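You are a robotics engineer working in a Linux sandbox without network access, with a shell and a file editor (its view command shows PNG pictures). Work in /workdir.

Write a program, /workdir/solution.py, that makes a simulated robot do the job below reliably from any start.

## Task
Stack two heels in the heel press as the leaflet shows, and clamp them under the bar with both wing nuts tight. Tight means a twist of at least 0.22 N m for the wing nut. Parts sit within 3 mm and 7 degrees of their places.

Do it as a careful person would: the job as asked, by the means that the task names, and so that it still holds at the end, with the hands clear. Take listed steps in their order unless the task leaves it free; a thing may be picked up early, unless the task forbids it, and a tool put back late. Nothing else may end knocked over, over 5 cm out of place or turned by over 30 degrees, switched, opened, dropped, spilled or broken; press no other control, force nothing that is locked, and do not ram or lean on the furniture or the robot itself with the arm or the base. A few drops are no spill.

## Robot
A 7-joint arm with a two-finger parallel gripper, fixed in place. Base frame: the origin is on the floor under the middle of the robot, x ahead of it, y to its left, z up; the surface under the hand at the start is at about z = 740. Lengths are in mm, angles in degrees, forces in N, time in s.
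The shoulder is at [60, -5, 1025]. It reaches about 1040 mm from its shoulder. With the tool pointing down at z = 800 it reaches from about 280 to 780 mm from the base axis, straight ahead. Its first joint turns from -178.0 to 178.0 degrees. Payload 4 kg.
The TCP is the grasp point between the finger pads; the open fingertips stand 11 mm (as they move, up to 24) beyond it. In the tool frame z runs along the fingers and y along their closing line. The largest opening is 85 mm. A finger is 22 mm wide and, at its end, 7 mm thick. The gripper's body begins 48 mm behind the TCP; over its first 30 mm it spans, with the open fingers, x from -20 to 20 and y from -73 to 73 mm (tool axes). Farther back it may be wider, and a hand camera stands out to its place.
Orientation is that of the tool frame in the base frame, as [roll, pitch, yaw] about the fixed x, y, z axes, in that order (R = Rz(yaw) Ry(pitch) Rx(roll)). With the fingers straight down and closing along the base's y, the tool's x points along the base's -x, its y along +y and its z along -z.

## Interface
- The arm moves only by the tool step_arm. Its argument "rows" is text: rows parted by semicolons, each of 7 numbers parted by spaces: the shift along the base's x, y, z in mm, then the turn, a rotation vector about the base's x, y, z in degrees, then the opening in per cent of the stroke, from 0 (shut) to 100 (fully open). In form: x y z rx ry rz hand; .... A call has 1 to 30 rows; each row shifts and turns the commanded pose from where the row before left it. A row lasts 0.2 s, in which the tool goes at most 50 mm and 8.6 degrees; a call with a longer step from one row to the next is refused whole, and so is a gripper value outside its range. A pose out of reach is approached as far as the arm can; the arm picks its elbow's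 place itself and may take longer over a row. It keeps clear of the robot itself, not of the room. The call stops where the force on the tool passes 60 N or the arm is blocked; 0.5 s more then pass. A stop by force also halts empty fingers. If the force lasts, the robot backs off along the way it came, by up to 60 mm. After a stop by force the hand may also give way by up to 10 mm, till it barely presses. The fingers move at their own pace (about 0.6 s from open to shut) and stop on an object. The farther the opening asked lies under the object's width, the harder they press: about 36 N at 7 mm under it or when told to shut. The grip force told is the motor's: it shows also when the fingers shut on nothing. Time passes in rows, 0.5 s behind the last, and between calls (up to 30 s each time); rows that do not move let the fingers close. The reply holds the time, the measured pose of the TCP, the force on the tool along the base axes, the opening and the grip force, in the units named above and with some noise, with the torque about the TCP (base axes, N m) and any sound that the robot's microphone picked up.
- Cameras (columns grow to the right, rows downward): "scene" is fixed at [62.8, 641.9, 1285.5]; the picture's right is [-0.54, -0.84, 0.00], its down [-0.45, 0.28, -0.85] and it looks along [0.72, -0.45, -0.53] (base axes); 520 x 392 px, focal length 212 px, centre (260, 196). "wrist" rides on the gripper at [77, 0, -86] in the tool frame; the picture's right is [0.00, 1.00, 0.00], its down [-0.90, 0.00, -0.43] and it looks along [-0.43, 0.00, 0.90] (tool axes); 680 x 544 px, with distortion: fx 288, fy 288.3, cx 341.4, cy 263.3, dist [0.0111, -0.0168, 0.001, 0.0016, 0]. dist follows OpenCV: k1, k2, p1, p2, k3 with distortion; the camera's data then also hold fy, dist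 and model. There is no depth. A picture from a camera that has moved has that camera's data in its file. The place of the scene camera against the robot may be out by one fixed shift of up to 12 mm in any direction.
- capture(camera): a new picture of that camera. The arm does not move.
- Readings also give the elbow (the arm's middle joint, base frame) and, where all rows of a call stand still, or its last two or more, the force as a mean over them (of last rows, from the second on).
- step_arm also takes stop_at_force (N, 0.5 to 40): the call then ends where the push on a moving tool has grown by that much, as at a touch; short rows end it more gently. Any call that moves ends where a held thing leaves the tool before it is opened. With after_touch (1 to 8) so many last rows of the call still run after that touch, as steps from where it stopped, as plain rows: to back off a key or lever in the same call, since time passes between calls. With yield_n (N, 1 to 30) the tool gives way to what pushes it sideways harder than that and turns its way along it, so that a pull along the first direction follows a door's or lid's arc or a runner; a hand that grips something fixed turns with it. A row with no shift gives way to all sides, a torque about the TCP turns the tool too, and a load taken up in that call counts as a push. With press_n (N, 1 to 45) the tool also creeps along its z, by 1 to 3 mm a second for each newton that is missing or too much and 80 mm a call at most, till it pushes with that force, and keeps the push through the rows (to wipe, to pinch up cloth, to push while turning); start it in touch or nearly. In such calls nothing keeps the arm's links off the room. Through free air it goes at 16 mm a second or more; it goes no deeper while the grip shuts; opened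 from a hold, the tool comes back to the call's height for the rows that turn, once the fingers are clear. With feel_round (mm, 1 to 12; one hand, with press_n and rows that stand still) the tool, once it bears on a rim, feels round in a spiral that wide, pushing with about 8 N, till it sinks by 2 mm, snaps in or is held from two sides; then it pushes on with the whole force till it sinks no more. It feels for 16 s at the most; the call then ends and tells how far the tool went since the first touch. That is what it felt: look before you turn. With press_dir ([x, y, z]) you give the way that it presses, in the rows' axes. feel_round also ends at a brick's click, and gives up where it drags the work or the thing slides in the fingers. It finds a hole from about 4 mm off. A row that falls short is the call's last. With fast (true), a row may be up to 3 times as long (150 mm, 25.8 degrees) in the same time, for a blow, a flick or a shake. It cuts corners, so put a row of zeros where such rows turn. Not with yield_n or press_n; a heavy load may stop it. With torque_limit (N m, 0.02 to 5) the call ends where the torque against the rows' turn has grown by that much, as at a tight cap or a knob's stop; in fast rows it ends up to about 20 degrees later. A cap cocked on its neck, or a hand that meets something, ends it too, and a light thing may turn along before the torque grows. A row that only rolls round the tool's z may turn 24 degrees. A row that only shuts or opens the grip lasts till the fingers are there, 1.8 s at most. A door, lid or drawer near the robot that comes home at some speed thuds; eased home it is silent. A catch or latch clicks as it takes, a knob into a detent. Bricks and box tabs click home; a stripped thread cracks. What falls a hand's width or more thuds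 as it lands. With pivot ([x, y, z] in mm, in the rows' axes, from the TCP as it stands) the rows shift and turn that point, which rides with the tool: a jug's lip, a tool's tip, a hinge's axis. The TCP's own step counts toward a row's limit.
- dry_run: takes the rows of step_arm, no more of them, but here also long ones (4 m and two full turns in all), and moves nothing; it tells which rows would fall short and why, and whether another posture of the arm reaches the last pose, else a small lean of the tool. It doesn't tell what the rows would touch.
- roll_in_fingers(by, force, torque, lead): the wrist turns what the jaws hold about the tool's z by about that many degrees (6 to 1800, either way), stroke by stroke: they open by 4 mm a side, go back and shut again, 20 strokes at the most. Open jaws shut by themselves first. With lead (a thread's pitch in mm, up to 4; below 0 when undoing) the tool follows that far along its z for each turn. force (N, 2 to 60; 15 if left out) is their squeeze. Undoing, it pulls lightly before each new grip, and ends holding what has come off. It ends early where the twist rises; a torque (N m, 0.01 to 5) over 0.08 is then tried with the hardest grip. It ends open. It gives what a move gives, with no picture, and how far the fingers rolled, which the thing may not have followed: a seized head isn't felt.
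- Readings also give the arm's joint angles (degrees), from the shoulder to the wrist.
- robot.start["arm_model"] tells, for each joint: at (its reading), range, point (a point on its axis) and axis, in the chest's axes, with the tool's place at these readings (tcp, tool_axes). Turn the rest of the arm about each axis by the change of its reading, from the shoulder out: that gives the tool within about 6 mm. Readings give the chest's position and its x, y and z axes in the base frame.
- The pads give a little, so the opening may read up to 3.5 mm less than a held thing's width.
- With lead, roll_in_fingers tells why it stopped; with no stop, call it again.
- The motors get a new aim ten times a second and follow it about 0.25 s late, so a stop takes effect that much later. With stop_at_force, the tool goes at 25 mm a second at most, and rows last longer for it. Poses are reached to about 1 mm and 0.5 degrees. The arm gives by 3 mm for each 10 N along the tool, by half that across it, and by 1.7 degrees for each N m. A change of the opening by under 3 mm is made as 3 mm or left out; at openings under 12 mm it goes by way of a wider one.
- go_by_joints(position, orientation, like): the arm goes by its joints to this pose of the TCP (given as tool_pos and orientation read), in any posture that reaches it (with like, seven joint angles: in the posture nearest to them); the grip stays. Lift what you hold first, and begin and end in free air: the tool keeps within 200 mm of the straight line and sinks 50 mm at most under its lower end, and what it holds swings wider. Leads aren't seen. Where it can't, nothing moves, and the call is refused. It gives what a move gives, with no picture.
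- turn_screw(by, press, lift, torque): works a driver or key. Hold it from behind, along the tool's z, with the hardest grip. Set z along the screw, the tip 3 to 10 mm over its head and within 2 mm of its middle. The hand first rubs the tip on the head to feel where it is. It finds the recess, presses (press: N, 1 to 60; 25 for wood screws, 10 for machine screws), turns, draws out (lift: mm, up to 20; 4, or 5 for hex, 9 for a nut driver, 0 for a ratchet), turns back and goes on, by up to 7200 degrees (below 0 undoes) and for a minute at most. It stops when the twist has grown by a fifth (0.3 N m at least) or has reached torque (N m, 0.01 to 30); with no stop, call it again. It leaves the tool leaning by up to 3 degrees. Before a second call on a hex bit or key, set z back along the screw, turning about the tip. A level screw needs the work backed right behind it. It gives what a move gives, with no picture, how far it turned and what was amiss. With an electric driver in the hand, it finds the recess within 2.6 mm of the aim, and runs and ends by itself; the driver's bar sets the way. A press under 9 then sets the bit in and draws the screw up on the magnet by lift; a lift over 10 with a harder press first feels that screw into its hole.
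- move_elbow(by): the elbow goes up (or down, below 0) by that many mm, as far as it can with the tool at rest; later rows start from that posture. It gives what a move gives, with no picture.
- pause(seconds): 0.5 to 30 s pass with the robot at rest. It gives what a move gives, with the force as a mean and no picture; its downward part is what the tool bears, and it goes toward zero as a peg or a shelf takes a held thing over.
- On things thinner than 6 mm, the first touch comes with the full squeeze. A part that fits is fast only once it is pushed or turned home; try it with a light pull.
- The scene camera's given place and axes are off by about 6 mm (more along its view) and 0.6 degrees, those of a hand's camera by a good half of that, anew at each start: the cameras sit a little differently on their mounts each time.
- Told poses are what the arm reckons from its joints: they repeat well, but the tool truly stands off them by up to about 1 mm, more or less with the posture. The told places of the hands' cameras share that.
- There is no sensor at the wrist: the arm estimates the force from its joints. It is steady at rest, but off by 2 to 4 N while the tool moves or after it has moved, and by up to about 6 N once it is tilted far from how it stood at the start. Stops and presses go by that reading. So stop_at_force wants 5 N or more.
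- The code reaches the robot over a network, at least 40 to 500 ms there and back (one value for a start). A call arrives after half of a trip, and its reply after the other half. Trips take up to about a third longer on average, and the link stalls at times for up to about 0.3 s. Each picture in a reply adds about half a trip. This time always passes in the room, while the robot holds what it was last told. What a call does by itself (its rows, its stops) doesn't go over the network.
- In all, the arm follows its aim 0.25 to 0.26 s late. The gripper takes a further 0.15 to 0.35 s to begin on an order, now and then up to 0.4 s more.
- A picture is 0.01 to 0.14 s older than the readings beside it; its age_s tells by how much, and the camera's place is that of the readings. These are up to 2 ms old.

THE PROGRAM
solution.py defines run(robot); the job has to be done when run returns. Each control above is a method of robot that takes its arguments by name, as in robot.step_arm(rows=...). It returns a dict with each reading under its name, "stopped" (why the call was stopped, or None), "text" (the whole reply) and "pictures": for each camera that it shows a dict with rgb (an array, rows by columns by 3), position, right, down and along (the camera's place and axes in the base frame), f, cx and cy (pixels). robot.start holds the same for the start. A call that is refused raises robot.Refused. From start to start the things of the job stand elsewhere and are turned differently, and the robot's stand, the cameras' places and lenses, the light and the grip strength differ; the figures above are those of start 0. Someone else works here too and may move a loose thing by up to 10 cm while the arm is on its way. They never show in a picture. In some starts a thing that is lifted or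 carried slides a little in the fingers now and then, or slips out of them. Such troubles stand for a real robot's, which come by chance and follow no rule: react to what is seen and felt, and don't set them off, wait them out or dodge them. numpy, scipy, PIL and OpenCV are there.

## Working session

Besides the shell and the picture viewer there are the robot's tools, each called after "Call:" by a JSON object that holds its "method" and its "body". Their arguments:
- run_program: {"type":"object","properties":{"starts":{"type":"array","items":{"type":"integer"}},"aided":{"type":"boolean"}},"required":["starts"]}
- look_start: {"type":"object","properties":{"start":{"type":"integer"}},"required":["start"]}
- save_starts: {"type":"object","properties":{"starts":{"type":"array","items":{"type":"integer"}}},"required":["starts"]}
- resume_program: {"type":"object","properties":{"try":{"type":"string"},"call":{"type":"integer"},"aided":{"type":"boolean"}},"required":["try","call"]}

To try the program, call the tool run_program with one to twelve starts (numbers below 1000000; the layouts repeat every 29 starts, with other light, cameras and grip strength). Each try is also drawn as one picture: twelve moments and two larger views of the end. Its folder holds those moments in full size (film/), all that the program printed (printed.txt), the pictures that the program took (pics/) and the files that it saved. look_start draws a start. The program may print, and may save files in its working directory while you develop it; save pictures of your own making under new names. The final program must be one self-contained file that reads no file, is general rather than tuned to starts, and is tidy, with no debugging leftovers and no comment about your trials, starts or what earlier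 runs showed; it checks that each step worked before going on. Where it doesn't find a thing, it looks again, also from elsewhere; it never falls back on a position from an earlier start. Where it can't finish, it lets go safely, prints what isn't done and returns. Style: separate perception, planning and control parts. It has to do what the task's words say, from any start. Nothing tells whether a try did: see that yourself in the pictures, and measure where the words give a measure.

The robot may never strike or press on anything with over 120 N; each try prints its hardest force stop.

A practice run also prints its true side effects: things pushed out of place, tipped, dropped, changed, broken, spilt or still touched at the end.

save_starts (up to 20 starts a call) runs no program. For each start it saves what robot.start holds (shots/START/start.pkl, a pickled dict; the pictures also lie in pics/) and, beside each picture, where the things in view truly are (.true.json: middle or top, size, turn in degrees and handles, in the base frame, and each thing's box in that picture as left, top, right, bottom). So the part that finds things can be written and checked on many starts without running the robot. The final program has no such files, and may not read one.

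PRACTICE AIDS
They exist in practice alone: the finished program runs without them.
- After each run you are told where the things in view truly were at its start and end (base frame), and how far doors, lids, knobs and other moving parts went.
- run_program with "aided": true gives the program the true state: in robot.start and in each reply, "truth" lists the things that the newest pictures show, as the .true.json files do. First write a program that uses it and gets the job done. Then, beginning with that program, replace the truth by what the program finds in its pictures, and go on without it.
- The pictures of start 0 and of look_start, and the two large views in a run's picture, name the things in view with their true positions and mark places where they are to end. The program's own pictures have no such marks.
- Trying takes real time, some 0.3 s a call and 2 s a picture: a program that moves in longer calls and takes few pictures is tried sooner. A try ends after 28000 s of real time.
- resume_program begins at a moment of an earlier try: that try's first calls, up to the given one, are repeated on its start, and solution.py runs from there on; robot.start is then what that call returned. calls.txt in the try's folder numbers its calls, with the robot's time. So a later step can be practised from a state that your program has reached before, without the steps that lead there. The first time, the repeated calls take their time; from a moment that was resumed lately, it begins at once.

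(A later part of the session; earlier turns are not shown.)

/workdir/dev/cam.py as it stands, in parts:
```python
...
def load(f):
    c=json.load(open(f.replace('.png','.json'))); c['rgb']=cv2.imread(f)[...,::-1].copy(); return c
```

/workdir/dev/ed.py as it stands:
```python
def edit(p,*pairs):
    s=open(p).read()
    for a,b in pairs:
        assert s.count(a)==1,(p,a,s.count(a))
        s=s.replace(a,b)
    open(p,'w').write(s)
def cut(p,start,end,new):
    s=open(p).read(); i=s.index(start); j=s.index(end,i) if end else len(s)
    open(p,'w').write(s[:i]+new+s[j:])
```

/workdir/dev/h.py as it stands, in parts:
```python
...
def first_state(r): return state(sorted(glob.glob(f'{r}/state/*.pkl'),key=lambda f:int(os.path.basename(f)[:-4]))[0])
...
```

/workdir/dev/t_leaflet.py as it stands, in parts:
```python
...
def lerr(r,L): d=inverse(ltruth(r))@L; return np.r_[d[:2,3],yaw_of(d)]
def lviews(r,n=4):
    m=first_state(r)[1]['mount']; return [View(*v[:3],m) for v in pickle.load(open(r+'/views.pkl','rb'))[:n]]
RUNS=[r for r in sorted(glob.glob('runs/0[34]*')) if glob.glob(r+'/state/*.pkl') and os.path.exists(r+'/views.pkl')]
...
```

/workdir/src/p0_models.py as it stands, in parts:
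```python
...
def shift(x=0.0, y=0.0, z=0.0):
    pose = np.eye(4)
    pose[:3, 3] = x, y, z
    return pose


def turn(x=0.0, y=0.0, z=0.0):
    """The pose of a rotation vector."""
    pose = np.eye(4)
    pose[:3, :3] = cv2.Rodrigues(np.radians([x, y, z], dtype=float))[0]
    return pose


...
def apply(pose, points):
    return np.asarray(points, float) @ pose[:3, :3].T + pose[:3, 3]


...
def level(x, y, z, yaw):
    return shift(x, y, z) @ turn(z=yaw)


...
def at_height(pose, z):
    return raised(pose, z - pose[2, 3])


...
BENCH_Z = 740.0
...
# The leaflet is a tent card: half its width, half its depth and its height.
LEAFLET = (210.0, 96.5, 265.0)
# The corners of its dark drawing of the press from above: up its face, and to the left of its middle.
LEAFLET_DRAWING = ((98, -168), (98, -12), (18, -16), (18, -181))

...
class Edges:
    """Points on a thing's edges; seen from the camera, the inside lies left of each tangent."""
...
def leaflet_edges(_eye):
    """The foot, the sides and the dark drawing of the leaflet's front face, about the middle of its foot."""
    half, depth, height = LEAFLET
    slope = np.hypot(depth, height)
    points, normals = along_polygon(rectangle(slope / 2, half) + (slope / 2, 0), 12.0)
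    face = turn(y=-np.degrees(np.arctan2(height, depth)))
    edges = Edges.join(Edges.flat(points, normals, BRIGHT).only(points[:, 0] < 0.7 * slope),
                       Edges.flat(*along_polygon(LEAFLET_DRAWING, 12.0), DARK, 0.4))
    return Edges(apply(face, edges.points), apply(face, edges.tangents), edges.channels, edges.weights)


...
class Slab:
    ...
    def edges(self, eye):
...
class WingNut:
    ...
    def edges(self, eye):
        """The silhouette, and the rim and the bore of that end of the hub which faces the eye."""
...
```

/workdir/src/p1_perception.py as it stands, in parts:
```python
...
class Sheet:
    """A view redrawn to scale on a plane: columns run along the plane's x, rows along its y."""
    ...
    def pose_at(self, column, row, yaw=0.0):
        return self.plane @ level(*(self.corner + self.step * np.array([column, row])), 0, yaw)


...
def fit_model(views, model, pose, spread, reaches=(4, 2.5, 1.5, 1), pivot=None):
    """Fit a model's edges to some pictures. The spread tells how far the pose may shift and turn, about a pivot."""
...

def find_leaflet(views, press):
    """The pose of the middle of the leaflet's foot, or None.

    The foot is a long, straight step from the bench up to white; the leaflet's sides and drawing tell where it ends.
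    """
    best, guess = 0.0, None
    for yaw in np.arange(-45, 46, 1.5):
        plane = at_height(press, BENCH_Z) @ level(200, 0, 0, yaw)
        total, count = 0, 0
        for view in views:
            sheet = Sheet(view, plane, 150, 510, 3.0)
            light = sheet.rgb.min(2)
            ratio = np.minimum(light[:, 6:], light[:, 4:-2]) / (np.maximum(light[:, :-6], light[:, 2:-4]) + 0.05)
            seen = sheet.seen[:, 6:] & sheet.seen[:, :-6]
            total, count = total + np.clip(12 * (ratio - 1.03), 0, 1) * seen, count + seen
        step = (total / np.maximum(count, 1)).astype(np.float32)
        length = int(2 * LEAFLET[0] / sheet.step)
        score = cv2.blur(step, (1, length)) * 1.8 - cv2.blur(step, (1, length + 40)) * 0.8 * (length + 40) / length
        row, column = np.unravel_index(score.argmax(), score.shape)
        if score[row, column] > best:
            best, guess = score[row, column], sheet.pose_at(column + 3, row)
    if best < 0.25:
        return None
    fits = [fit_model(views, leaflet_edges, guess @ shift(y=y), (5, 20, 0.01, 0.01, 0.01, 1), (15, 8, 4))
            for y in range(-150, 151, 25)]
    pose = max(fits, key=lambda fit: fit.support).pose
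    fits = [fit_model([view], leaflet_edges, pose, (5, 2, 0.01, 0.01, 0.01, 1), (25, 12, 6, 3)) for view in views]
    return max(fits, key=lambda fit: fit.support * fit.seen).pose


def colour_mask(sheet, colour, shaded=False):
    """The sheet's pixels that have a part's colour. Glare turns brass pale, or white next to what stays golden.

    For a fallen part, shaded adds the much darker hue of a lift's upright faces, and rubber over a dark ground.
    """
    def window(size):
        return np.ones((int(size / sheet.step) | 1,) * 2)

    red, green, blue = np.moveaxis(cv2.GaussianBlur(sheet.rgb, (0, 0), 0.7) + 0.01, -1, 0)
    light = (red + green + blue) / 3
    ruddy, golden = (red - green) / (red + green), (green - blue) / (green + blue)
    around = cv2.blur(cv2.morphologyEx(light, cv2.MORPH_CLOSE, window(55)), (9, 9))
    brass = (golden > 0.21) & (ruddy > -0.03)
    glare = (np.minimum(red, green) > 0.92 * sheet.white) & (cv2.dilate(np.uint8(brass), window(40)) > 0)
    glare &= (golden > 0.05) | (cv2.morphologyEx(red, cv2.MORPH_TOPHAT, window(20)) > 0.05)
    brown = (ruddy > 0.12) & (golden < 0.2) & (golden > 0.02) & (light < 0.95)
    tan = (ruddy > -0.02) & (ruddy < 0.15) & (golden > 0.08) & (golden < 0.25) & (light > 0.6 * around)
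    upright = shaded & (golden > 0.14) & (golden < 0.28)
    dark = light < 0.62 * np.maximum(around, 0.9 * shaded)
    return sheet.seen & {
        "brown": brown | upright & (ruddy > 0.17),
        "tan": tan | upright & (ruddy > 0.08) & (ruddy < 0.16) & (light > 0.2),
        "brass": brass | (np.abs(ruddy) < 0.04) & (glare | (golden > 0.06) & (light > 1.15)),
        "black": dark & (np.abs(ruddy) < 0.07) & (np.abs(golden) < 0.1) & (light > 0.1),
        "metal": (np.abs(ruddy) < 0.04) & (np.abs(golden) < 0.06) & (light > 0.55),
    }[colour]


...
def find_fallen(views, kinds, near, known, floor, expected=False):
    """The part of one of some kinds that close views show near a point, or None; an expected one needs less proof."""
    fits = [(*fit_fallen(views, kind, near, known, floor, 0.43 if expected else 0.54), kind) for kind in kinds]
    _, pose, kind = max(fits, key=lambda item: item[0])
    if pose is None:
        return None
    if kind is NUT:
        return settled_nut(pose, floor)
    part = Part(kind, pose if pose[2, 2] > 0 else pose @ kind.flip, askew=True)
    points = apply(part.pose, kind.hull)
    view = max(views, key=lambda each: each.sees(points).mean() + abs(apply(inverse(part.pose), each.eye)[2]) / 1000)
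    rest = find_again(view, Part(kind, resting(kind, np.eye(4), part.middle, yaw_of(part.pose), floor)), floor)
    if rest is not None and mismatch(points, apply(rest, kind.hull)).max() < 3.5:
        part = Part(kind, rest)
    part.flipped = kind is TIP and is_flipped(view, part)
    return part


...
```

View /tmp/m.png

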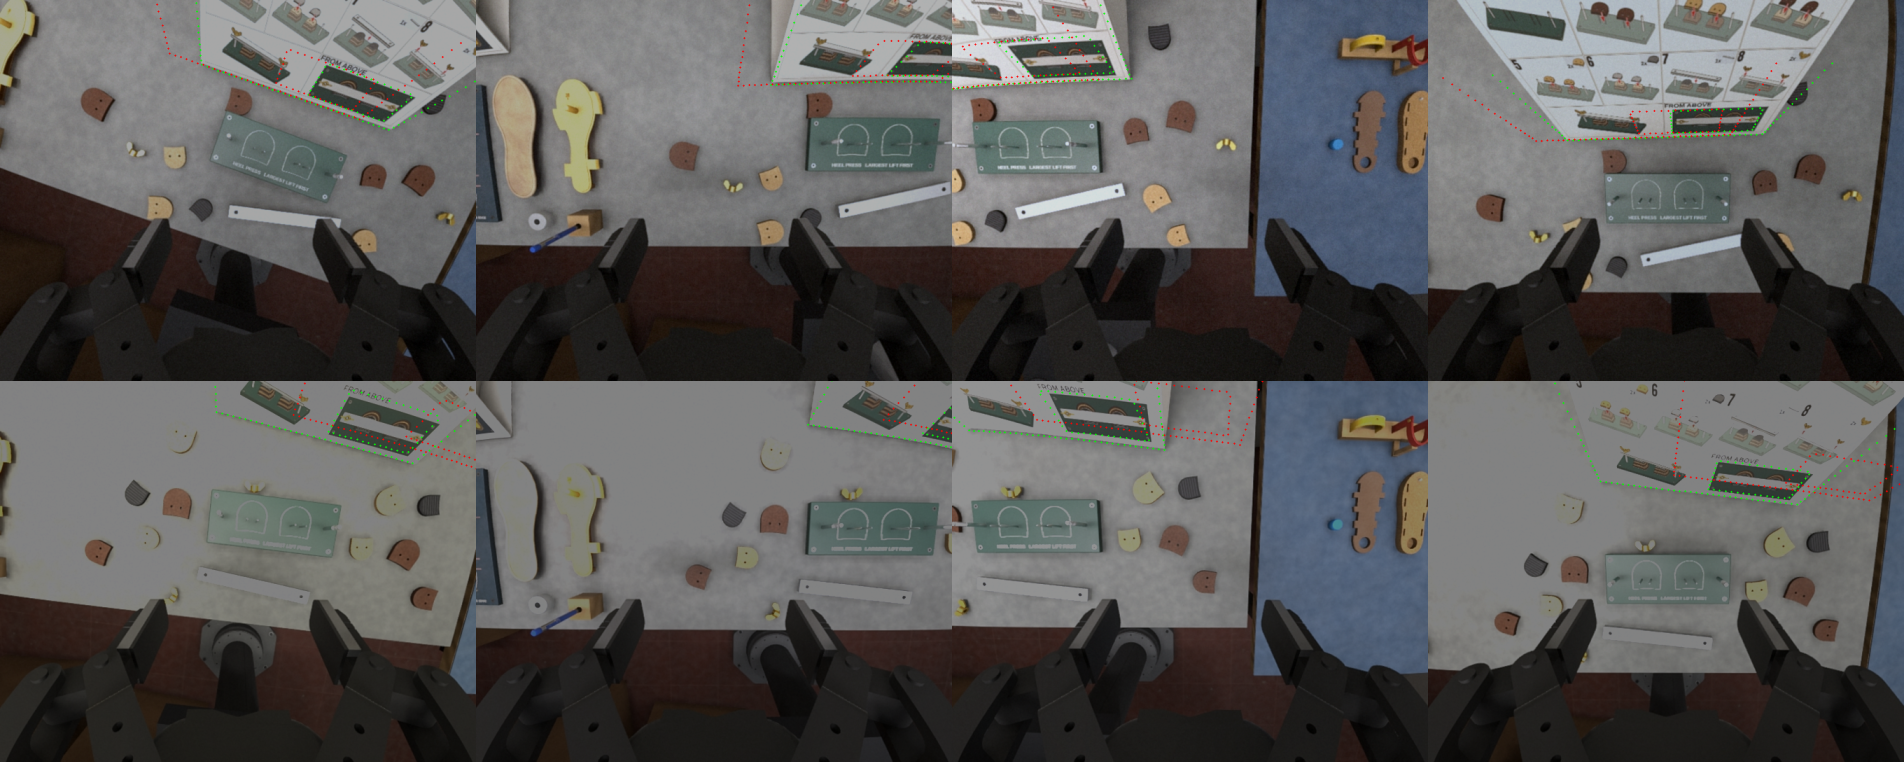

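```bash
cd /workdir; sed -n 80,104p src/p1_perception.py; python3 - <<'E'
exec(open('dev/ed.py').read())
edit('src/p0_models.py',
("""LEAFLET = (210.0, 96.5, 265.0)
""","""LEAFLET = (210.0, 96.5, 265.0)
LEAFLET_FACE = turn(y=-np.degrees(np.arctan2(LEAFLET[2], LEAFLET[1])))
"""),
("""    face = turn(y=-np.degrees(np.arctan2(height, depth)))
""",""),
("""    return Edges(apply(face, edges.points), apply(face, edges.tangents), edges.channels, edges.weights)""",
"""    return Edges(apply(LEAFLET_FACE, edges.points), apply(LEAFLET_FACE, edges.tangents), edges.channels, edges.weights)"""))
cut('src/p1_perception.py','def find_leaflet(views, press):','def colour_mask(','''def find_leaflet_foot(views, press):
    """A pose on the longest straight step from the bench up to white behind the press."""
    best, foot = -np.inf, None
    for yaw in np.arange(-45, 46, 1.5):
        plane = at_height(press, BENCH_Z) @ level(200, 0, 0, yaw)
        total, count = 0, 0
        for view in views:
            sheet = Sheet(view, plane, 150, 510, 3.0)
            light = sheet.rgb.min(2)
            ratio = np.minimum(light[:, 6:], light[:, 4:-2]) / (np.maximum(light[:, :-6], light[:, 2:-4]) + 0.05)
            seen = sheet.seen[:, 6:] & sheet.seen[:, :-6]
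            total, count = total + np.clip(12 * (ratio - 1.03), 0, 1) * seen, count + seen
        step = (total / np.maximum(count, 1)).astype(np.float32)
        length = int(2 * LEAFLET[0] / sheet.step)
        score = cv2.blur(step, (1, length)) * 1.8 - cv2.blur(step, (1, length + 40)) * 0.8 * (length + 40) / length
        row, column = np.unravel_index(score.argmax(), score.shape)
        if score[row, column] > best:
            best, foot = score[row, column], sheet.pose_at(column + 3, row)
    return foot


def find_leaflet(views, press):
    """The pose of the middle of the leaflet's foot, or None. Its dark drawing tells where along the foot that is."""
    foot, step = find_leaflet_foot(views, press), 4.0
    low, high = np.min(LEAFLET_DRAWING, 0), np.max(LEAFLET_DRAWING, 0)
    middle, size = (low + high) / 2, np.int32((high - low) / step)
    template = np.pad(np.zeros(size[::-1], np.float32), 2, constant_values=1)
    best, pose = 0.0, None
    for depth in range(-40, 41, 4):
        plane = foot @ shift(x=depth) @ LEAFLET_FACE @ shift(*middle)
        sheets = [Sheet(view, plane, (size[0] + 3) * step / 2, 340, step) for view in views]
        count = sum(sheet.seen for sheet in sheets)
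        light = sum(np.clip(sheet.rgb.mean(2), 0.5, 1) * sheet.seen for sheet in sheets) + (count == 0)
        scores = cv2.matchTemplate(np.float32(light / np.maximum(count, 1)), template, cv2.TM_CCOEFF_NORMED)[:, 0]
        if scores.max() > best:
            best, pose = scores.max(), foot @ shift(depth, (scores.argmax() - (len(scores) - 1) / 2) * step)
    global DBG; DBG=(best,pose,foot)
    return fit_model(views, leaflet_edges, pose, (5, 5, 0.01, 0.01, 0.01, 1), (10, 6, 3)).pose


''')
E
cat > /tmp/a.py <<'E'
import sys; A=sys.argv[1:]; sys.argv=sys.argv[:1]
exec(open('/workdir/dev/t_leaflet.py').read())
for r in RUNS[int(A[0])::int(A[1])]:
    try: sc=first_state(r)[0]['scene']
    except Exception: continue
    if len(sc.placed): continue
    V=lviews(r); L=find_leaflet(V,sc.press)
    print(r[5:],'%.2f'%DBG[0],lerr(r,DBG[2]).round(),lerr(r,DBG[1]).round(),lerr(r,L).round(1),flush=True)
E
(OMP_NUM_THREADS=1 timeout 560 python3 /tmp/a.py 0 2 > /tmp/l0.txt 2>&1 &  OMP_NUM_THREADS=1 timeout 560 python3 /tmp/a.py 1 2 > /tmp/l1.txt 2>&1; wait); cat /tmp/l0.txt /tmp/l1.txt | sort -k2 -n | awk '{$1=$1};1' | cut -c1-90
```

```text
class Sheet:
    """A view redrawn to scale on a plane: columns run along the plane's x, rows along its y."""

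    def __init__(self, view, plane, half_x, half_y, step):
        self.plane, self.step, self.eye, self.white = plane, step, view.eye, view.white
        x, y = np.meshgrid(np.arange(-half_x, half_x + step / 2, step), np.arange(-half_y, half_y + step / 2, step))
        self.corner = np.array([x[0, 0], y[0, 0]])
        self.points = apply(plane, np.stack([x, y, 0 * x], -1))
        pixels = view.project(self.points).astype(np.float32)
        self.rgb = cv2.remap(view.rgb, pixels, None, cv2.INTER_LINEAR, borderMode=cv2.BORDER_REPLICATE)
        self.seen = cv2.remap(view.free, pixels, None, cv2.INTER_NEAREST) > 0

    def pixels(self, points):
        """The columns and rows at which points in space appear on a level sheet that is square with the base."""
        rays = points - self.eye.astype(points.dtype)
        scale = float(self.plane[2, 3] - self.eye[2]) / self.step / rays[..., 2:]
        return rays[..., :2] * scale + ((self.eye[:2] - self.points[0, 0, :2]) / self.step).astype(points.dtype)

    def pose_at(self, column, row, yaw=0.0):
        return self.plane @ level(*(self.corner + self.step * np.array([column, row])), 0, yaw)


def plate_candidates(view):
    """Poses of green patches that may be the press, those most like its plate first."""
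    sheet = Sheet(view, shift(*view.eye[:2], BENCH_Z + PLATE_HEIGHT), 600, 600, 2.5)
043_start35 0.45 [ 44. -38. -3.] [ 5. -6. -3.] [-0.7 -2. -0.3]
043_start128 0.51 [ 2. 5. -1.] [-2. -1. -1.] [ 1.7 -1.6 -0.5]
048_start177 0.51 [ 1. 3. -1.] [-3. 1. -1.] [ 2.1 -0.5 -0.6]
047_start177 0.52 [ 1. 4. -1.] [-3. -2. -1.] [ 2.2 -0.3 -0.5]
046_start186 0.53 [ 3. 5. -1.] [ 3. -5. -1.] [ 2.6 -1.8 -0.5]
036_start61 0.54 [ 0. 4. -1.] [-4. 2. -1.] [ 1.6 0.8 -0.5]
042_start99 0.54 [ 2. 5. -1.] [ 2. -5. -1.] [ 1.8 -1.6 -0.5]
041_start99 0.55 [ 2. 3. -1.] [ 2. -3. -1.] [ 1.8 -1. -0.3]
042_start128 0.55 [ 3. 5. -1.] [-1. -1. -1.] [ 1.9 -1.4 -0.3]
044_start148 0.55 [ 1. 3. -1.] [ 1. -3. -1.] [ 1.7 -0.8 -0.7]
042_start94 0.56 [2. 4. 0.] [ 2. -2. 0.] [ 2.4 -0.6 0.5]
043_start62 0.56 [-0. -7. 0.] [-0. -1. 0.] [ 0. -1.3 -0. ]
044_start163 0.56 [2. 1. 0.] [-2. -1. 0.] [ 2.5 -1.3 0.2]
047_start189 0.56 [ 3. -4. -1.] [-1. -2. -1.] [ 1.4 -0.9 -0.5]
030_start33 0.57 [-0. 0. 0.] [-4. 2. 0.] [ 0.3 -1. 0.2]
044_start156 0.57 [ 4. 5. -0.] [-0. -5. -0.] [ 2.1 -0.6 -0.6]
044_start159 0.57 [ 3. 7. -1.] [ 2. -3. -1.] [ 2.6 -0.9 -0.3]
045_start160 0.57 [ 2. -6. -1.] [-2. -4. -1.] [ 0.4 -2.2 -0.5]
048_start182 0.57 [ 1. 6. -0.] [-3. -0. -0.] [ 1.8 -1.2 0.2]
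030_start34 0.58 [ 1. 6. -1.] [ 1. -4. -1.] [ 1.6 -1.5 -0.1]
030_start42 0.58 [1. 3. 1.] [-3. 1. 1.] [2. 0.4 0.2]
041_start47 0.58 [2. 2. 1.] [-2. -0. 1.] [ 1.5 -0.7 0.3]
042_start36 0.58 [2. 4. 0.] [ 2. -2. 0.] [ 2.8 -1.5 0.4]
043_start33 0.58 [-0. 0. 0.] [-4. 2. 0.] [ 0.5 -0.9 0.2]
044_start161 0.58 [ 2. 4. -0.] [-2. -2. -0.] [ 2.6 -1.5 0.1]
044_start33 0.58 [0. 0. 1.] [-4. 2. 1.] [ 0.6 -0.7 0.3]
046_start188 0.58 [-1. -9. 0.] [-5. -3. 0.] [-0.6 -2.6 -0.7]
047_start179 0.58 [ 1. 7. -1.] [ 1. -3. -1.] [ 1.5 -0.6 -0.2]
030_start29 0.59 [4. 5. 0.] [-0. -1. 0.] [ 2.9 0.4 -0.3]
036_start63 0.59 [ 2. 3. -1.] [ 2. -3. -1.] [ 2.4 -2.3 -0.2]
045_start147 0.59 [ 0. 6. -0.] [ 0. -0. -0.] [1.2 0.5 0.1]
045_start154 0.59 [ 3. 6. -1.] [-1. -3. -1.] [ 3.7 -2. -0.6]
045_start164 0.59 [ 2. -1. -0.] [-2. -3. -0.] [ 1.3 -0.7 -0.5]
046_start164 0.59 [ 2. -1. -0.] [-2. -3. -0.] [ 1.4 -1. -0.4]
046_start178 0.59 [ 0. -0. 1.] [-4. 2. 1.] [ 1. -0.9 0.2]
046_start181 0.59 [1. 4. 0.] [ 1. -2. 0.] [ 2.7 -1.2 0.5]
046_start190 0.59 [ 2. -0. 0.] [-2. -2. 0.] [ 2.5 -0.2 0.3]
047_start164 0.59 [ 2. -0. -0.] [-2. -2. -0.] [ 1.6 -0.4 -0.4]
047_start176 0.59 [ 3. -8. -1.] [-1. -2. -1.] [ 1.9 -0.6 -0.2]
047_start187 0.59 [ 1. -4. 0.] [-3. -2. 0.] [ 2.4 -0.6 0.1]
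048_start176 0.59 [ 3. -11. -1.] [-1. -1. -1.] [ 2. -0.5 -0.2]
030_start32 0.60 [ 2. -3. -1.] [ 2. -1. -1.] [ 3.8 -1.8 -0.6]
036_start36 0.60 [2. 4. 0.] [ 2. -2. 0.] [ 3.1 -1.5 0.4]
041_start37 0.60 [ 2. 7. -0.] [ 2. -3. -0.] [ 2.1 -0.4 0.3]
042_start37 0.60 [ 2. 6. -0.] [ 2. -4. -0.] [ 1.9 -0.7 0.3]
042_start39 0.60 [3. 2. 0.] [-1. 0. 0.] [ 2.3 -1. -0.5]
043_start42 0.60 [2. 4. 1.] [-2. 2. 1.] [2.2 0.6 0.3]
045_start153 0.60 [ 3. 8. -0.] [ 3. -2. -0.] [3.4 0.7 0.6]
048_start191 0.60 [ 1. 100. -1.] [-0. -2. -1.] [ 1.1 -1.4 0.2]
045_start159 0.61 [ 2. -6. 0.] [-2. -0. 0.] [ 2.7 -0.9 -0.2]
046_start192 0.61 [1. 1. 1.] [-3. -1. 1.] [ 0.5 -1.3 0.4]
047_start184 0.61 [ 2. 2. -0.] [-2. 4. -0.] [ 0.8 -0.3 -1. ]
048_start185 0.61 [ 3. 7. -0.] [-5. 1. -0.] [ 0.3 2.1 -0.5]
036_start38 0.62 [ 4. -0. -1.] [-0. -2. -1.] [ 3.6 0.6 -0.4]
036_start39 0.62 [ 2. -7. -0.] [-2. -1. -0.] [ 2. -1.7 -0.6]
036_start62 0.62 [ 3. -0. 0.] [-1. -3. 0.] [ 0.6 -0.9 -0.1]
041_start92 0.62 [ 2. 6. -1.] [ 1. -4. -1.] [ 2.3 -2.2 -0.3]
042_start92 0.62 [ 1. 6. -1.] [ 1. -4. -1.] [ 2. -2.6 -0.4]
045_start150 0.62 [ 2. 5. -1.] [ 2. -5. -1.] [ 2.7 -2.5 -0.3]
045_start155 0.62 [4. 4. 0.] [-0. 2. 0.] [ 3.2 0.2 -0.4]
046_start174 0.62 [ 0. 5. -1.] [ 0. -1. -1.] [ 1.4 0.8 -0.4]
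047_start174 0.62 [ 0. 8. -1.] [ 0. -2. -1.] [ 1.6 1. -0.3]
036_start35 0.63 [ 2. -2. -1.] [-2. -0. -1.] [-0. -2.1 -0.2]
044_start145 0.63 [ 0. -1. 0.] [-4. -3. 0.] [ 1.8 1.1 -0.4]
046_start183 0.63 [ 3. -2. -1.] [-1. -4. -1.] [ 2.2 -1.5 -0.6]
048_start180 0.63 [ 3. -2. -1.] [-1. -4. -1.] [ 2.1 -2. -0.1]
048_start193 0.63 [ 3. -1. -0.] [-1. -3. -0.] [ 2. -1. -0.4]
041_start35 0.64 [ 2. -2. -1.] [-2. -0. -1.] [ 0.1 -1.5 -0.2]
042_start35 0.64 [ 2. -2. -1.] [-2. -0. -1.] [ 0.1 -1.9 -0.2]
043_start13 0.64 [2. 5. 1.] [-2. 3. 1.] [2.1 1.8 0.3]
044_start146 0.64 [1. 1. 0.] [-3. -5. 0.] [ 1.8 -0.9 0. ]
048_start204 0.64 [ 1. -2. 0.] [-3. -4. 0.] [ 1.4 -0.7 -0. ]
030_start30 0.66 [ 1. 1. -0.] [-3. -5. -0.] [ 0.6 -1.1 -0. ]
046_start175 0.66 [1. 1. 0.] [-3. -5. 0.] [ 0.9 -1.2 -0. ]
041_start67 0.67 [ 3. -1. -1.] [-1. -3. -1.] [ 2.2 0.4 -0.4]
```

```bash
cd /workdir; python3 - <<'E'
exec(open('dev/ed.py').read())
edit('src/p1_perception.py',
("    best, pose = 0.0, None\n    for depth","    best, pose = 0.3, None\n    for depth"),
("""    global DBG; DBG=(best,pose,foot)
""","""    if pose is None:
        return None
"""))
E
grep -n "DBG" src/*.py; awk 'length>120{print FILENAME": "FNR}' src/*.py; sed -n '/^def find_leaflet(/,/^def colour_mask/p' src/p1_perception.py
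python3 -m pyflakes --version 2>&1 | head -1
(OMP_NUM_THREADS=1 timeout 560 python3 dev/t_leaflet.py fit 0 8 > /tmp/l0.txt 2>&1 &  OMP_NUM_THREADS=1 timeout 560 python3 dev/t_leaflet.py fit 1 8 > /tmp/l1.txt 2>&1; wait); cat /tmp/l0.txt /tmp/l1.txt
dev/build.sh dev/hooks.py
```

```text
def find_leaflet(views, press):
    """The pose of the middle of the leaflet's foot, or None. Its dark drawing tells where along the foot that is."""
    foot, step = find_leaflet_foot(views, press), 4.0
    low, high = np.min(LEAFLET_DRAWING, 0), np.max(LEAFLET_DRAWING, 0)
    middle, size = (low + high) / 2, np.int32((high - low) / step)
    template = np.pad(np.zeros(size[::-1], np.float32), 2, constant_values=1)
    best, pose = 0.3, None
    for depth in range(-40, 41, 4):
        plane = foot @ shift(x=depth) @ LEAFLET_FACE @ shift(*middle)
        sheets = [Sheet(view, plane, (size[0] + 3) * step / 2, 340, step) for view in views]
        count = sum(sheet.seen for sheet in sheets)
        light = sum(np.clip(sheet.rgb.mean(2), 0.5, 1) * sheet.seen for sheet in sheets) + (count == 0)
        scores = cv2.matchTemplate(np.float32(light / np.maximum(count, 1)), template, cv2.TM_CCOEFF_NORMED)[:, 0]
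        if scores.max() > best:
            best, pose = scores.max(), foot @ shift(depth, (scores.argmax() - (len(scores) - 1) / 2) * step)
    if pose is None:
        return None
    return fit_model(views, leaflet_edges, pose, (5, 5, 0.01, 0.01, 0.01, 1), (10, 6, 3)).pose


def colour_mask(sheet, colour, shaded=False):
python3.13: No module named pyflakes
9 median [2.6  0.94 0.25]
10 median [1.98 1.13 0.24]
```

Call:
{"method": "run_program", "body": {"starts": [191,205,206,209,213,216,220,222]}}

```text
start 191: the program ran to its end; ended at 1357 s after 517 calls; force stops 0; side effects: none; picture: runs/049_start191/film.png
truly, at the start (base frame, mm): largest heel lift middle [539.0, 264.0, 744.0], turned 106.0 degrees; large heel lift middle [667.0, -343.0, 744.0], turned -176.0 degrees; medium heel lift middle [887.0, 222.0, 744.0], turned 31.0 degrees; small heel lift middle [481.0, -90.0, 744.0], turned 147.0 degrees; rubber heel tip middle [659.0, 284.0, 744.0], turned 121.0 degrees; largest heel lift middle [694.0, -213.0, 744.0], turned -72.0 degrees; large heel lift middle [773.0, 228.0, 744.0], turned 8.0 degrees; medium heel lift middle [526.0, -216.0, 744.0], turned 154.0 degrees; small heel lift middle [608.0, 395.0, 744.0], turned 44.0 degrees; rubber heel tip middle [648.0, -135.0, 744.0], turned 96.0 degrees; press bar middle [547.0, 50.0, 746.0], turned -90.0 degrees; wing nut middle [606.0, 40.0, 748.0], turned -45.0 degrees; wing nut middle [761.0, 146.0, 748.0], turned -81.0 degrees
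truly, at the end (base frame, mm): largest heel lift middle [687.0, 3.0, 760.0], turned -90.0 degrees; large heel lift middle [685.0, 4.0, 769.0], turned -89.0 degrees; medium heel lift middle [683.0, 3.0, 778.0], turned -90.0 degrees; small heel lift middle [681.0, 4.0, 787.0], turned -90.0 degrees; rubber heel tip middle [680.0, 3.0, 795.0], turned -90.0 degrees; largest heel lift middle [687.0, 96.0, 760.0], turned -90.0 degrees; large heel lift middle [685.0, 96.0, 769.0], turned -90.0 degrees; medium heel lift middle [682.0, 96.0, 778.0], turned -90.0 degrees; small heel lift middle [680.0, 96.0, 787.0], turned -90.0 degrees; rubber heel tip middle [679.0, 96.0, 795.0], turned -90.0 degrees; press bar middle [679.0, 50.0, 805.0], turned -90.0 degrees; wing nut middle [680.0, -58.0, 822.0], turned 170.0 degrees; wing nut middle [680.0, 158.0, 822.0], turned 117.0 degrees; heel leaflet middle [936.0, -66.0, 873.0], turned -76.0 degrees
Both heels are clamped, and both wing nuts are tight.

start 205: the program ran to its end; ended at 1533 s after 606 calls; force stops 0; side effects: none; picture: runs/049_start205/film.png
truly, at the start (base frame, mm): largest heel lift middle [316.0, 514.0, 744.0], turned -70.0 degrees; large heel lift middle [547.0, 168.0, 744.0], turned 21.0 degrees; medium heel lift middle [283.0, 621.0, 744.0], turned 11.0 degrees; small heel lift middle [480.0, 96.0, 744.0], turned -176.0 degrees; rubber heel tip middle [194.0, 486.0, 744.0], turned -90.0 degrees; largest heel lift middle [725.0, 166.0, 744.0], turned -22.0 degrees; large heel lift middle [211.0, 718.0, 744.0], turned 162.0 degrees; medium heel lift middle [334.0, 262.0, 744.0], turned 169.0 degrees; small heel lift middle [67.0, 545.0, 744.0], turned 10.0 degrees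; rubber heel tip middle [686.0, 53.0, 744.0], turned 142.0 degrees; press bar middle [355.0, 337.0, 746.0], turned -45.0 degrees; wing nut middle [567.0, 347.0, 748.0], turned 143.0 degrees; wing nut middle [501.0, 464.0, 748.0], turned -150.0 degrees; heel leaflet middle [665.0, 494.0, 873.0], turned -44.0 degrees
truly, at the end (base frame, mm): largest heel lift middle [418.0, 412.0, 760.0], turned -45.0 degrees; large heel lift middle [417.0, 410.0, 769.0], turned -45.0 degrees; medium heel lift middle [415.0, 409.0, 778.0], turned -45.0 degrees; small heel lift middle [479.0, 342.0, 787.0], turned -45.0 degrees; rubber heel tip middle [412.0, 406.0, 795.0], turned -45.0 degrees; largest heel lift middle [483.0, 347.0, 760.0], turned -45.0 degrees; large heel lift middle [482.0, 345.0, 769.0], turned -45.0 degrees; medium heel lift middle [480.0, 344.0, 778.0], turned -46.0 degrees; small heel lift middle [414.0, 407.0, 787.0], turned -45.0 degrees; rubber heel tip middle [478.0, 341.0, 795.0], turned -45.0 degrees; press bar middle [445.0, 375.0, 805.0], turned 135.0 degrees; wing nut middle [522.0, 298.0, 822.0], turned -138.0 degrees; wing nut middle [369.0, 451.0, 822.0], turned -173.0 degrees; heel leaflet middle [665.0, 494.0, 873.0], turned -44.0 degrees
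Trouble: the arm did not get through (stopped in row 23: the held thing left the tool; the commanded pose is now the measured one).
Trouble: the arm did not get through (stopped in row 7: the held thing left the tool; the commanded pose is now the measured one).
Both heels are clamped, and both wing nuts are tight.

start 206: the program ran to its end; ended at 1192 s after 498 calls; force stops 0; side effects: none; picture: runs/049_start206/film.png
truly, at the start (base frame, mm): largest heel lift middle [498.0, 337.0, 744.0], turned 72.0 degrees; large heel lift middle [435.0, -140.0, 744.0], turned -24.0 degrees; medium heel lift middle [621.0, 250.0, 744.0], turned 141.0 degrees; small heel lift middle [514.0, -373.0, 744.0], turned 42.0 degrees; rubber heel tip middle [488.0, 231.0, 744.0], turned 141.0 degrees; largest heel lift middle [603.0, -337.0, 744.0], turned -119.0 degrees; large heel lift middle [532.0, 155.0, 744.0], turned 2.0 degrees; medium heel lift middle [436.0, -398.0, 744.0], turned 81.0 degrees; small heel lift middle [427.0, -62.0, 744.0], turned -102.0 degrees; rubber heel tip middle [582.0, -451.0, 744.0], turned 157.0 degrees; press bar middle [670.0, -101.0, 746.0], turned 90.0 degrees; wing nut middle [608.0, 168.0, 748.0], turned -139.0 degrees; wing nut middle [460.0, 7.0, 748.0], turned -14.0 degrees; heel leaflet middle [836.0, -115.0, 873.0], turned -85.0 degrees
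truly, at the end (base frame, mm): largest heel lift middle [587.0, -97.0, 760.0], turned -90.0 degrees; large heel lift middle [585.0, -96.0, 769.0], turned -90.0 degrees; medium heel lift middle [583.0, -96.0, 778.0], turned -90.0 degrees; small heel lift middle [581.0, -96.0, 787.0], turned -90.0 degrees; rubber heel tip middle [579.0, -4.0, 795.0], turned -90.0 degrees; largest heel lift middle [587.0, -4.0, 760.0], turned -90.0 degrees; large heel lift middle [585.0, -3.0, 769.0], turned -90.0 degrees; medium heel lift middle [583.0, -3.0, 778.0], turned -90.0 degrees; small heel lift middle [581.0, -3.0, 787.0], turned -90.0 degrees; rubber heel tip middle [580.0, -96.0, 795.0], turned -90.0 degrees; press bar middle [581.0, -50.0, 805.0], turned 90.0 degrees; wing nut middle [580.0, -158.0, 822.0], turned 123.0 degrees; wing nut middle [580.0, 58.0, 822.0], turned -171.0 degrees; heel leaflet middle [836.0, -115.0, 873.0], turned -85.0 degrees
Trouble: the fingers did not shut on the medium heel lift as they should.
Both heels are clamped, and both wing nuts are tight.

start 209: the program ran to its end; ended at 1130 s after 499 calls; force stops 0; side effects: none; picture: runs/049_start209/film.png
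truly, at the start (base frame, mm): largest heel lift middle [697.0, 206.0, 744.0], turned -93.0 degrees; large heel lift middle [752.0, -236.0, 744.0], turned 35.0 degrees; medium heel lift middle [574.0, 372.0, 744.0], turned -20.0 degrees; small heel lift middle [648.0, -197.0, 744.0], turned 97.0 degrees; rubber heel tip middle [703.0, 295.0, 744.0], turned 58.0 degrees; largest heel lift middle [651.0, -295.0, 744.0], turned -111.0 degrees; large heel lift middle [825.0, 211.0, 744.0], turned 71.0 degrees; medium heel lift middle [557.0, -359.0, 744.0], turned -5.0 degrees; small heel lift middle [615.0, 262.0, 744.0], turned 173.0 degrees; rubber heel tip middle [756.0, -324.0, 744.0], turned 11.0 degrees; press bar middle [541.0, 23.0, 746.0], turned 84.0 degrees; wing nut middle [493.0, 201.0, 748.0], turned 153.0 degrees; wing nut middle [749.0, 48.0, 748.0], turned 93.0 degrees
truly, at the end (base frame, mm): largest heel lift middle [687.0, 46.0, 760.0], turned -90.0 degrees; large heel lift middle [685.0, 46.0, 769.0], turned -90.0 degrees; medium heel lift middle [682.0, 45.0, 778.0], turned -90.0 degrees; small heel lift middle [680.0, -46.0, 787.0], turned -90.0 degrees; rubber heel tip middle [679.0, 46.0, 795.0], turned -89.0 degrees; largest heel lift middle [687.0, -46.0, 760.0], turned -90.0 degrees; large heel lift middle [685.0, -46.0, 769.0], turned -90.0 degrees; medium heel lift middle [683.0, -47.0, 778.0], turned -90.0 degrees; small heel lift middle [680.0, 46.0, 787.0], turned -89.0 degrees; rubber heel tip middle [679.0, -46.0, 795.0], turned -90.0 degrees; press bar middle [679.0, 0.0, 805.0], turned -90.0 degrees; wing nut middle [680.0, -108.0, 822.0], turned 168.0 degrees; wing nut middle [680.0, 108.0, 822.0], turned 146.0 degrees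; heel leaflet middle [955.0, -78.0, 873.0], turned -97.0 degrees
Both heels are clamped, and both wing nuts are tight.

start 213: the program ran to its end; ended at 1167 s after 490 calls; force stops 0; side effects: none; picture: runs/049_start213/film.png
truly, at the start (base frame, mm): largest heel lift middle [558.0, 392.0, 744.0], turned 24.0 degrees; large heel lift middle [718.0, -45.0, 744.0], turned -130.0 degrees; medium heel lift middle [480.0, 440.0, 744.0], turned 80.0 degrees; small heel lift middle [651.0, 304.0, 744.0], turned -50.0 degrees; rubber heel tip middle [347.0, 237.0, 744.0], turned 145.0 degrees; largest heel lift middle [800.0, -2.0, 744.0], turned -19.0 degrees; large heel lift middle [614.0, 536.0, 744.0], turned -40.0 degrees; medium heel lift middle [612.0, -37.0, 744.0], turned 38.0 degrees; small heel lift middle [327.0, 504.0, 744.0], turned 92.0 degrees; rubber heel tip middle [743.0, -138.0, 744.0], turned -114.0 degrees; press bar middle [492.0, 130.0, 746.0], turned -28.0 degrees; wing nut middle [395.0, 343.0, 748.0], turned -177.0 degrees; wing nut middle [742.0, 121.0, 748.0], turned 66.0 degrees; marking pen middle [37.0, 547.0, 821.0], turned 135.0 degrees
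truly, at the end (base frame, mm): largest heel lift middle [625.0, 206.0, 760.0], turned -45.0 degrees; large heel lift middle [558.0, 270.0, 769.0], turned -45.0 degrees; medium heel lift middle [556.0, 268.0, 778.0], turned -45.0 degrees; small heel lift middle [620.0, 201.0, 787.0], turned -45.0 degrees; rubber heel tip middle [553.0, 266.0, 795.0], turned -45.0 degrees; largest heel lift middle [559.0, 271.0, 760.0], turned -45.0 degrees; large heel lift middle [623.0, 205.0, 769.0], turned -45.0 degrees; medium heel lift middle [621.0, 203.0, 778.0], turned -45.0 degrees; small heel lift middle [555.0, 266.0, 787.0], turned -45.0 degrees; rubber heel tip middle [619.0, 201.0, 795.0], turned -45.0 degrees; press bar middle [587.0, 234.0, 805.0], turned -45.0 degrees; wing nut middle [663.0, 157.0, 822.0], turned 166.0 degrees; wing nut middle [510.0, 310.0, 822.0], turned -129.0 degrees; heel leaflet middle [844.0, 379.0, 873.0], turned -33.0 degrees
Both heels are clamped, and both wing nuts are tight.

start 216: the program ran to its end; ended at 1274 s after 572 calls; force stops 0; side effects: none; picture: runs/049_start216/film.png
truly, at the start (base frame, mm): largest heel lift middle [674.0, 155.0, 744.0], turned -84.0 degrees; large heel lift middle [587.0, -407.0, 744.0], turned -83.0 degrees; medium heel lift middle [858.0, 276.0, 744.0], turned -25.0 degrees; small heel lift middle [643.0, -305.0, 744.0], turned -141.0 degrees; rubber heel tip middle [573.0, 90.0, 744.0], turned 158.0 degrees; largest heel lift middle [732.0, -348.0, 744.0], turned -57.0 degrees; large heel lift middle [525.0, 278.0, 744.0], turned 148.0 degrees; medium heel lift middle [767.0, -191.0, 744.0], turned 177.0 degrees; small heel lift middle [567.0, 185.0, 744.0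], turned 40.0 degrees; rubber heel tip middle [490.0, -227.0, 744.0], turned 10.0 degrees; press bar middle [564.0, -212.0, 746.0], turned 95.0 degrees; wing nut middle [608.0, 319.0, 748.0], turned -20.0 degrees; wing nut middle [483.0, -315.0, 748.0], turned -179.0 degrees
truly, at the end (base frame, mm): largest heel lift middle [687.0, -4.0, 760.0], turned -90.0 degrees; large heel lift middle [685.0, -4.0, 769.0], turned -90.0 degrees; medium heel lift middle [683.0, -97.0, 778.0], turned -90.0 degrees; small heel lift middle [680.0, -97.0, 787.0], turned -90.0 degrees; rubber heel tip middle [679.0, -4.0, 795.0], turned -90.0 degrees; largest heel lift middle [687.0, -96.0, 760.0], turned -90.0 degrees; large heel lift middle [685.0, -96.0, 769.0], turned -90.0 degrees; medium heel lift middle [683.0, -4.0, 778.0], turned -90.0 degrees; small heel lift middle [680.0, -4.0, 787.0], turned -90.0 degrees; rubber heel tip middle [679.0, -97.0, 795.0], turned -90.0 degrees; press bar middle [679.0, -50.0, 805.0], turned 90.0 degrees; wing nut middle [680.0, -158.0, 822.0], turned 167.0 degrees; wing nut middle [680.0, 58.0, 822.0], turned 19.0 degrees; heel leaflet middle [956.0, -153.0, 873.0], turned -86.0 degrees
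Trouble: the arm did not get through (stopped in row 7: the held thing left the tool; the commanded pose is now the measured one).
Trouble: the arm did not get through (stopped in row 6: the held thing left the tool; the commanded pose is now the measured one).
Both heels are clamped, and both wing nuts are tight.

start 220: the program ran to its end; ended at 1337 s after 532 calls; force stops 0; side effects: none; picture: runs/049_start220/film.png
truly, at the start (base frame, mm): largest heel lift middle [539.0, 265.0, 744.0], turned 106.0 degrees; large heel lift middle [667.0, -343.0, 744.0], turned -176.0 degrees; medium heel lift middle [886.0, 222.0, 744.0], turned 31.0 degrees; small heel lift middle [481.0, -90.0, 744.0], turned 147.0 degrees; rubber heel tip middle [659.0, 284.0, 744.0], turned 121.0 degrees; largest heel lift middle [694.0, -213.0, 744.0], turned -72.0 degrees; large heel lift middle [773.0, 229.0, 744.0], turned 8.0 degrees; medium heel lift middle [526.0, -215.0, 744.0], turned 154.0 degrees; small heel lift middle [608.0, 396.0, 744.0], turned 44.0 degrees; rubber heel tip middle [648.0, -135.0, 744.0], turned 96.0 degrees; press bar middle [547.0, 50.0, 746.0], turned -90.0 degrees; wing nut middle [606.0, 40.0, 748.0], turned -45.0 degrees; wing nut middle [761.0, 146.0, 748.0], turned -81.0 degrees; marking pen middle [513.0, 660.0, 821.0], turned 90.0 degrees
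truly, at the end (base frame, mm): largest heel lift middle [687.0, 95.0, 760.0], turned -90.0 degrees; large heel lift middle [685.0, 3.0, 769.0], turned -90.0 degrees; medium heel lift middle [683.0, 4.0, 778.0], turned -90.0 degrees; small heel lift middle [681.0, 4.0, 787.0], turned -90.0 degrees; rubber heel tip middle [679.0, 96.0, 795.0], turned -90.0 degrees; largest heel lift middle [687.0, 4.0, 760.0], turned -90.0 degrees; large heel lift middle [685.0, 95.0, 769.0], turned -90.0 degrees; medium heel lift middle [683.0, 95.0, 778.0], turned -90.0 degrees; small heel lift middle [680.0, 96.0, 787.0], turned -90.0 degrees; rubber heel tip middle [679.0, 4.0, 795.0], turned -90.0 degrees; press bar middle [680.0, 49.0, 805.0], turned -90.0 degrees; wing nut middle [680.0, -58.0, 822.0], turned -3.0 degrees; wing nut middle [680.0, 158.0, 822.0], turned -158.0 degrees; heel leaflet middle [936.0, -66.0, 873.0], turned -76.0 degrees
Trouble: the arm did not get through (stopped in row 6: the held thing left the tool; the commanded pose is now the measured one).
Both heels are clamped, and both wing nuts are tight.

start 222: the program ran to its end; ended at 1420 s after 526 calls; force stops 0; side effects: none; picture: runs/049_start222/film.png
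truly, at the start (base frame, mm): largest heel lift middle [556.0, 500.0, 744.0], turned -13.0 degrees; large heel lift middle [469.0, -151.0, 744.0], turned -61.0 degrees; medium heel lift middle [657.0, 215.0, 744.0], turned -177.0 degrees; small heel lift middle [378.0, -198.0, 744.0], turned 17.0 degrees; rubber heel tip middle [416.0, 216.0, 744.0], turned -117.0 degrees; largest heel lift middle [642.0, -210.0, 744.0], turned -104.0 degrees; large heel lift middle [385.0, 304.0, 744.0], turned -167.0 degrees; medium heel lift middle [612.0, -112.0, 744.0], turned -80.0 degrees; small heel lift middle [503.0, 307.0, 744.0], turned 111.0 degrees; rubber heel tip middle [795.0, -167.0, 744.0], turned 96.0 degrees; press bar middle [459.0, 38.0, 746.0], turned -77.0 degrees; wing nut middle [489.0, 392.0, 748.0], turned 78.0 degrees; wing nut middle [582.0, -304.0, 748.0], turned -94.0 degrees
truly, at the end (base frame, mm): largest heel lift middle [587.0, 53.0, 760.0], turned -90.0 degrees; large heel lift middle [585.0, 54.0, 769.0], turned -90.0 degrees; medium heel lift middle [583.0, 54.0, 778.0], turned -90.0 degrees; small heel lift middle [581.0, 54.0, 787.0], turned -90.0 degrees; rubber heel tip middle [579.0, 146.0, 795.0], turned -90.0 degrees; largest heel lift middle [587.0, 145.0, 760.0], turned -91.0 degrees; large heel lift middle [585.0, 145.0, 769.0], turned -90.0 degrees; medium heel lift middle [583.0, 145.0, 778.0], turned -90.0 degrees; small heel lift middle [580.0, 145.0, 787.0], turned -90.0 degrees; rubber heel tip middle [579.0, 54.0, 795.0], turned -90.0 degrees; press bar middle [581.0, 100.0, 805.0], turned 90.0 degrees; wing nut middle [580.0, -8.0, 822.0], turned 88.0 degrees; wing nut middle [580.0, 208.0, 822.0], turned 60.0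 degrees; heel leaflet middle [806.0, 111.0, 873.0], turned -88.0 degrees
Trouble: the fingers did not shut on the rubber heel tip as they should.
Both heels are clamped, and both wing nuts are tight.
```

```bash
cd /workdir; for i in 19 48 77 106 135; do python3 - <<E
import json
for c in ('scene','wrist'):
    for t in json.load(open('shots/$i/pics/000_%s.true.json'%c))['things']:
        if 'leaflet' in t['name']: print($i,c,t['centre'],t['yaw'])
E
done; grep -n "tip\|TROUBLE\|DRAG\|set down\|RECOVER" runs/049_start222/log.txt | cut -c1-200 | head -60
```

```text
19 scene [805.0, 108.0, 873.0] -88.0
19 wrist [805.0, 108.0, 873.0] -88.0
48 scene [805.0, 108.0, 873.0] -88.0
48 wrist [805.0, 108.0, 873.0] -88.0
135 scene [805.0, 108.0, 873.0] -88.0
135 wrist [805.0, 108.0, 873.0] -88.0
67:[148] === advance rubber heel tip 8 clock 357.4 real 454 joints [ 27.  42.  36.  86. -27.  60. -75.]
68:[151] rest measure rubber heel tip moved [-2.   -1.53 -0.42  0.02 -0.   -0.37]
69:[151] take rubber heel tip [417.32 216.33 745.14] slant 0 tilt 0 roll 0   pinch 90 45 open 59.0
71:[155] TROUBLE in take the fingers did not shut on the rubber heel tip as they should
72:[155] TROUBLE in advance the fingers did not shut on the rubber heel tip as they should
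73:[155] RECOVER 35.5 36 False
75:[160] rest check_parts rubber heel tip GONE [417.32 216.33 745.14]
77:[160] === advance rubber heel tip 8 clock 384.8 real 477 joints [ 29.  -8.  -1. 110.  -0.  60.   0.]
78:[163] rest measure rubber heel tip moved [-0.34 -0.68 -0.11  0.    0.   -0.12]
79:[163] take rubber heel tip [483.63 266.5  745.47] slant 0 tilt 10 roll 0   pinch 90 45 open 59.0
81:[169] held rubber heel tip sup 0.96 seen 0.94 moved [-1.4  -0.24  0.04  0.04  0.57  0.93] w 42.8
82:[171] held rubber heel tip sup 0.84 seen 0.94 moved [-1.64 -0.27  0.02  0.02  0.31  1.1 ] w 42.8
84:[176] held rubber heel tip sup 0.86 seen 0.94 moved [-1.64 -0.27  0.02  0.03  0.33  1.13] w 42.8
86:[181] stacked rubber heel tip sup 0.99 seen 1.00 moved [-0.75  0.18 -0.55  0.01  0.01  0.38]
87:[181] === advance rubber heel tip 9 clock 426.6 real 531 joints [ -1.  42. -19.  84.   4.  54.  74.]
88:[184] rest measure rubber heel tip moved [-2.37  1.56  0.17  0.   -0.    0.17]
89:[184] take rubber heel tip [ 796.32 -167.88  745.72] slant 0 tilt 15 roll 0   pinch 180 44 open 58.0
91:[189] set down slant 0 tool slant 15
93:[194] === advance rubber heel tip 9 clock 460.2 real 566 joints [-25.  32.  -3. 101. -12.  35.  44.]
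94:[197] rest measure rubber heel tip moved [ 1.09  0.38 -0.43 -0.01 -0.01  0.24]
95:[197] take rubber heel tip [ 556.92 -160.34  745.15] slant 0 tilt 0 roll 0   pinch 90 45 open 59.0
97:[203] held rubber heel tip sup 0.84 seen 0.92 moved [-1.19 -0.35  0.04  0.11  0.73  1.13] w 42.8
98:[205] held rubber heel tip sup 0.91 seen 0.94 moved [-0.99 -0.34  0.04  0.08  0.76  0.86] w 42.8
100:[210] stacked rubber heel tip sup 0.99 seen 1.00 moved [ 0.2   0.24 -0.67  0.02  0.01 -0.44]
102:[218] inspect-inplace rubber heel tip sup 0.58 seen 0.89 moved [ 1.04 -0.17 -1.07 -0.06 -0.28  0.  ]
103:[218] inspect-inplace rubber heel tip sup 0.56 seen 1.00 moved [ 0.95 -0.49 -1.29  2.    0.96 -0.67]
115:[249] set down slant 14 tool slant 44
129:[297] set down slant 15 tool slant 62
```

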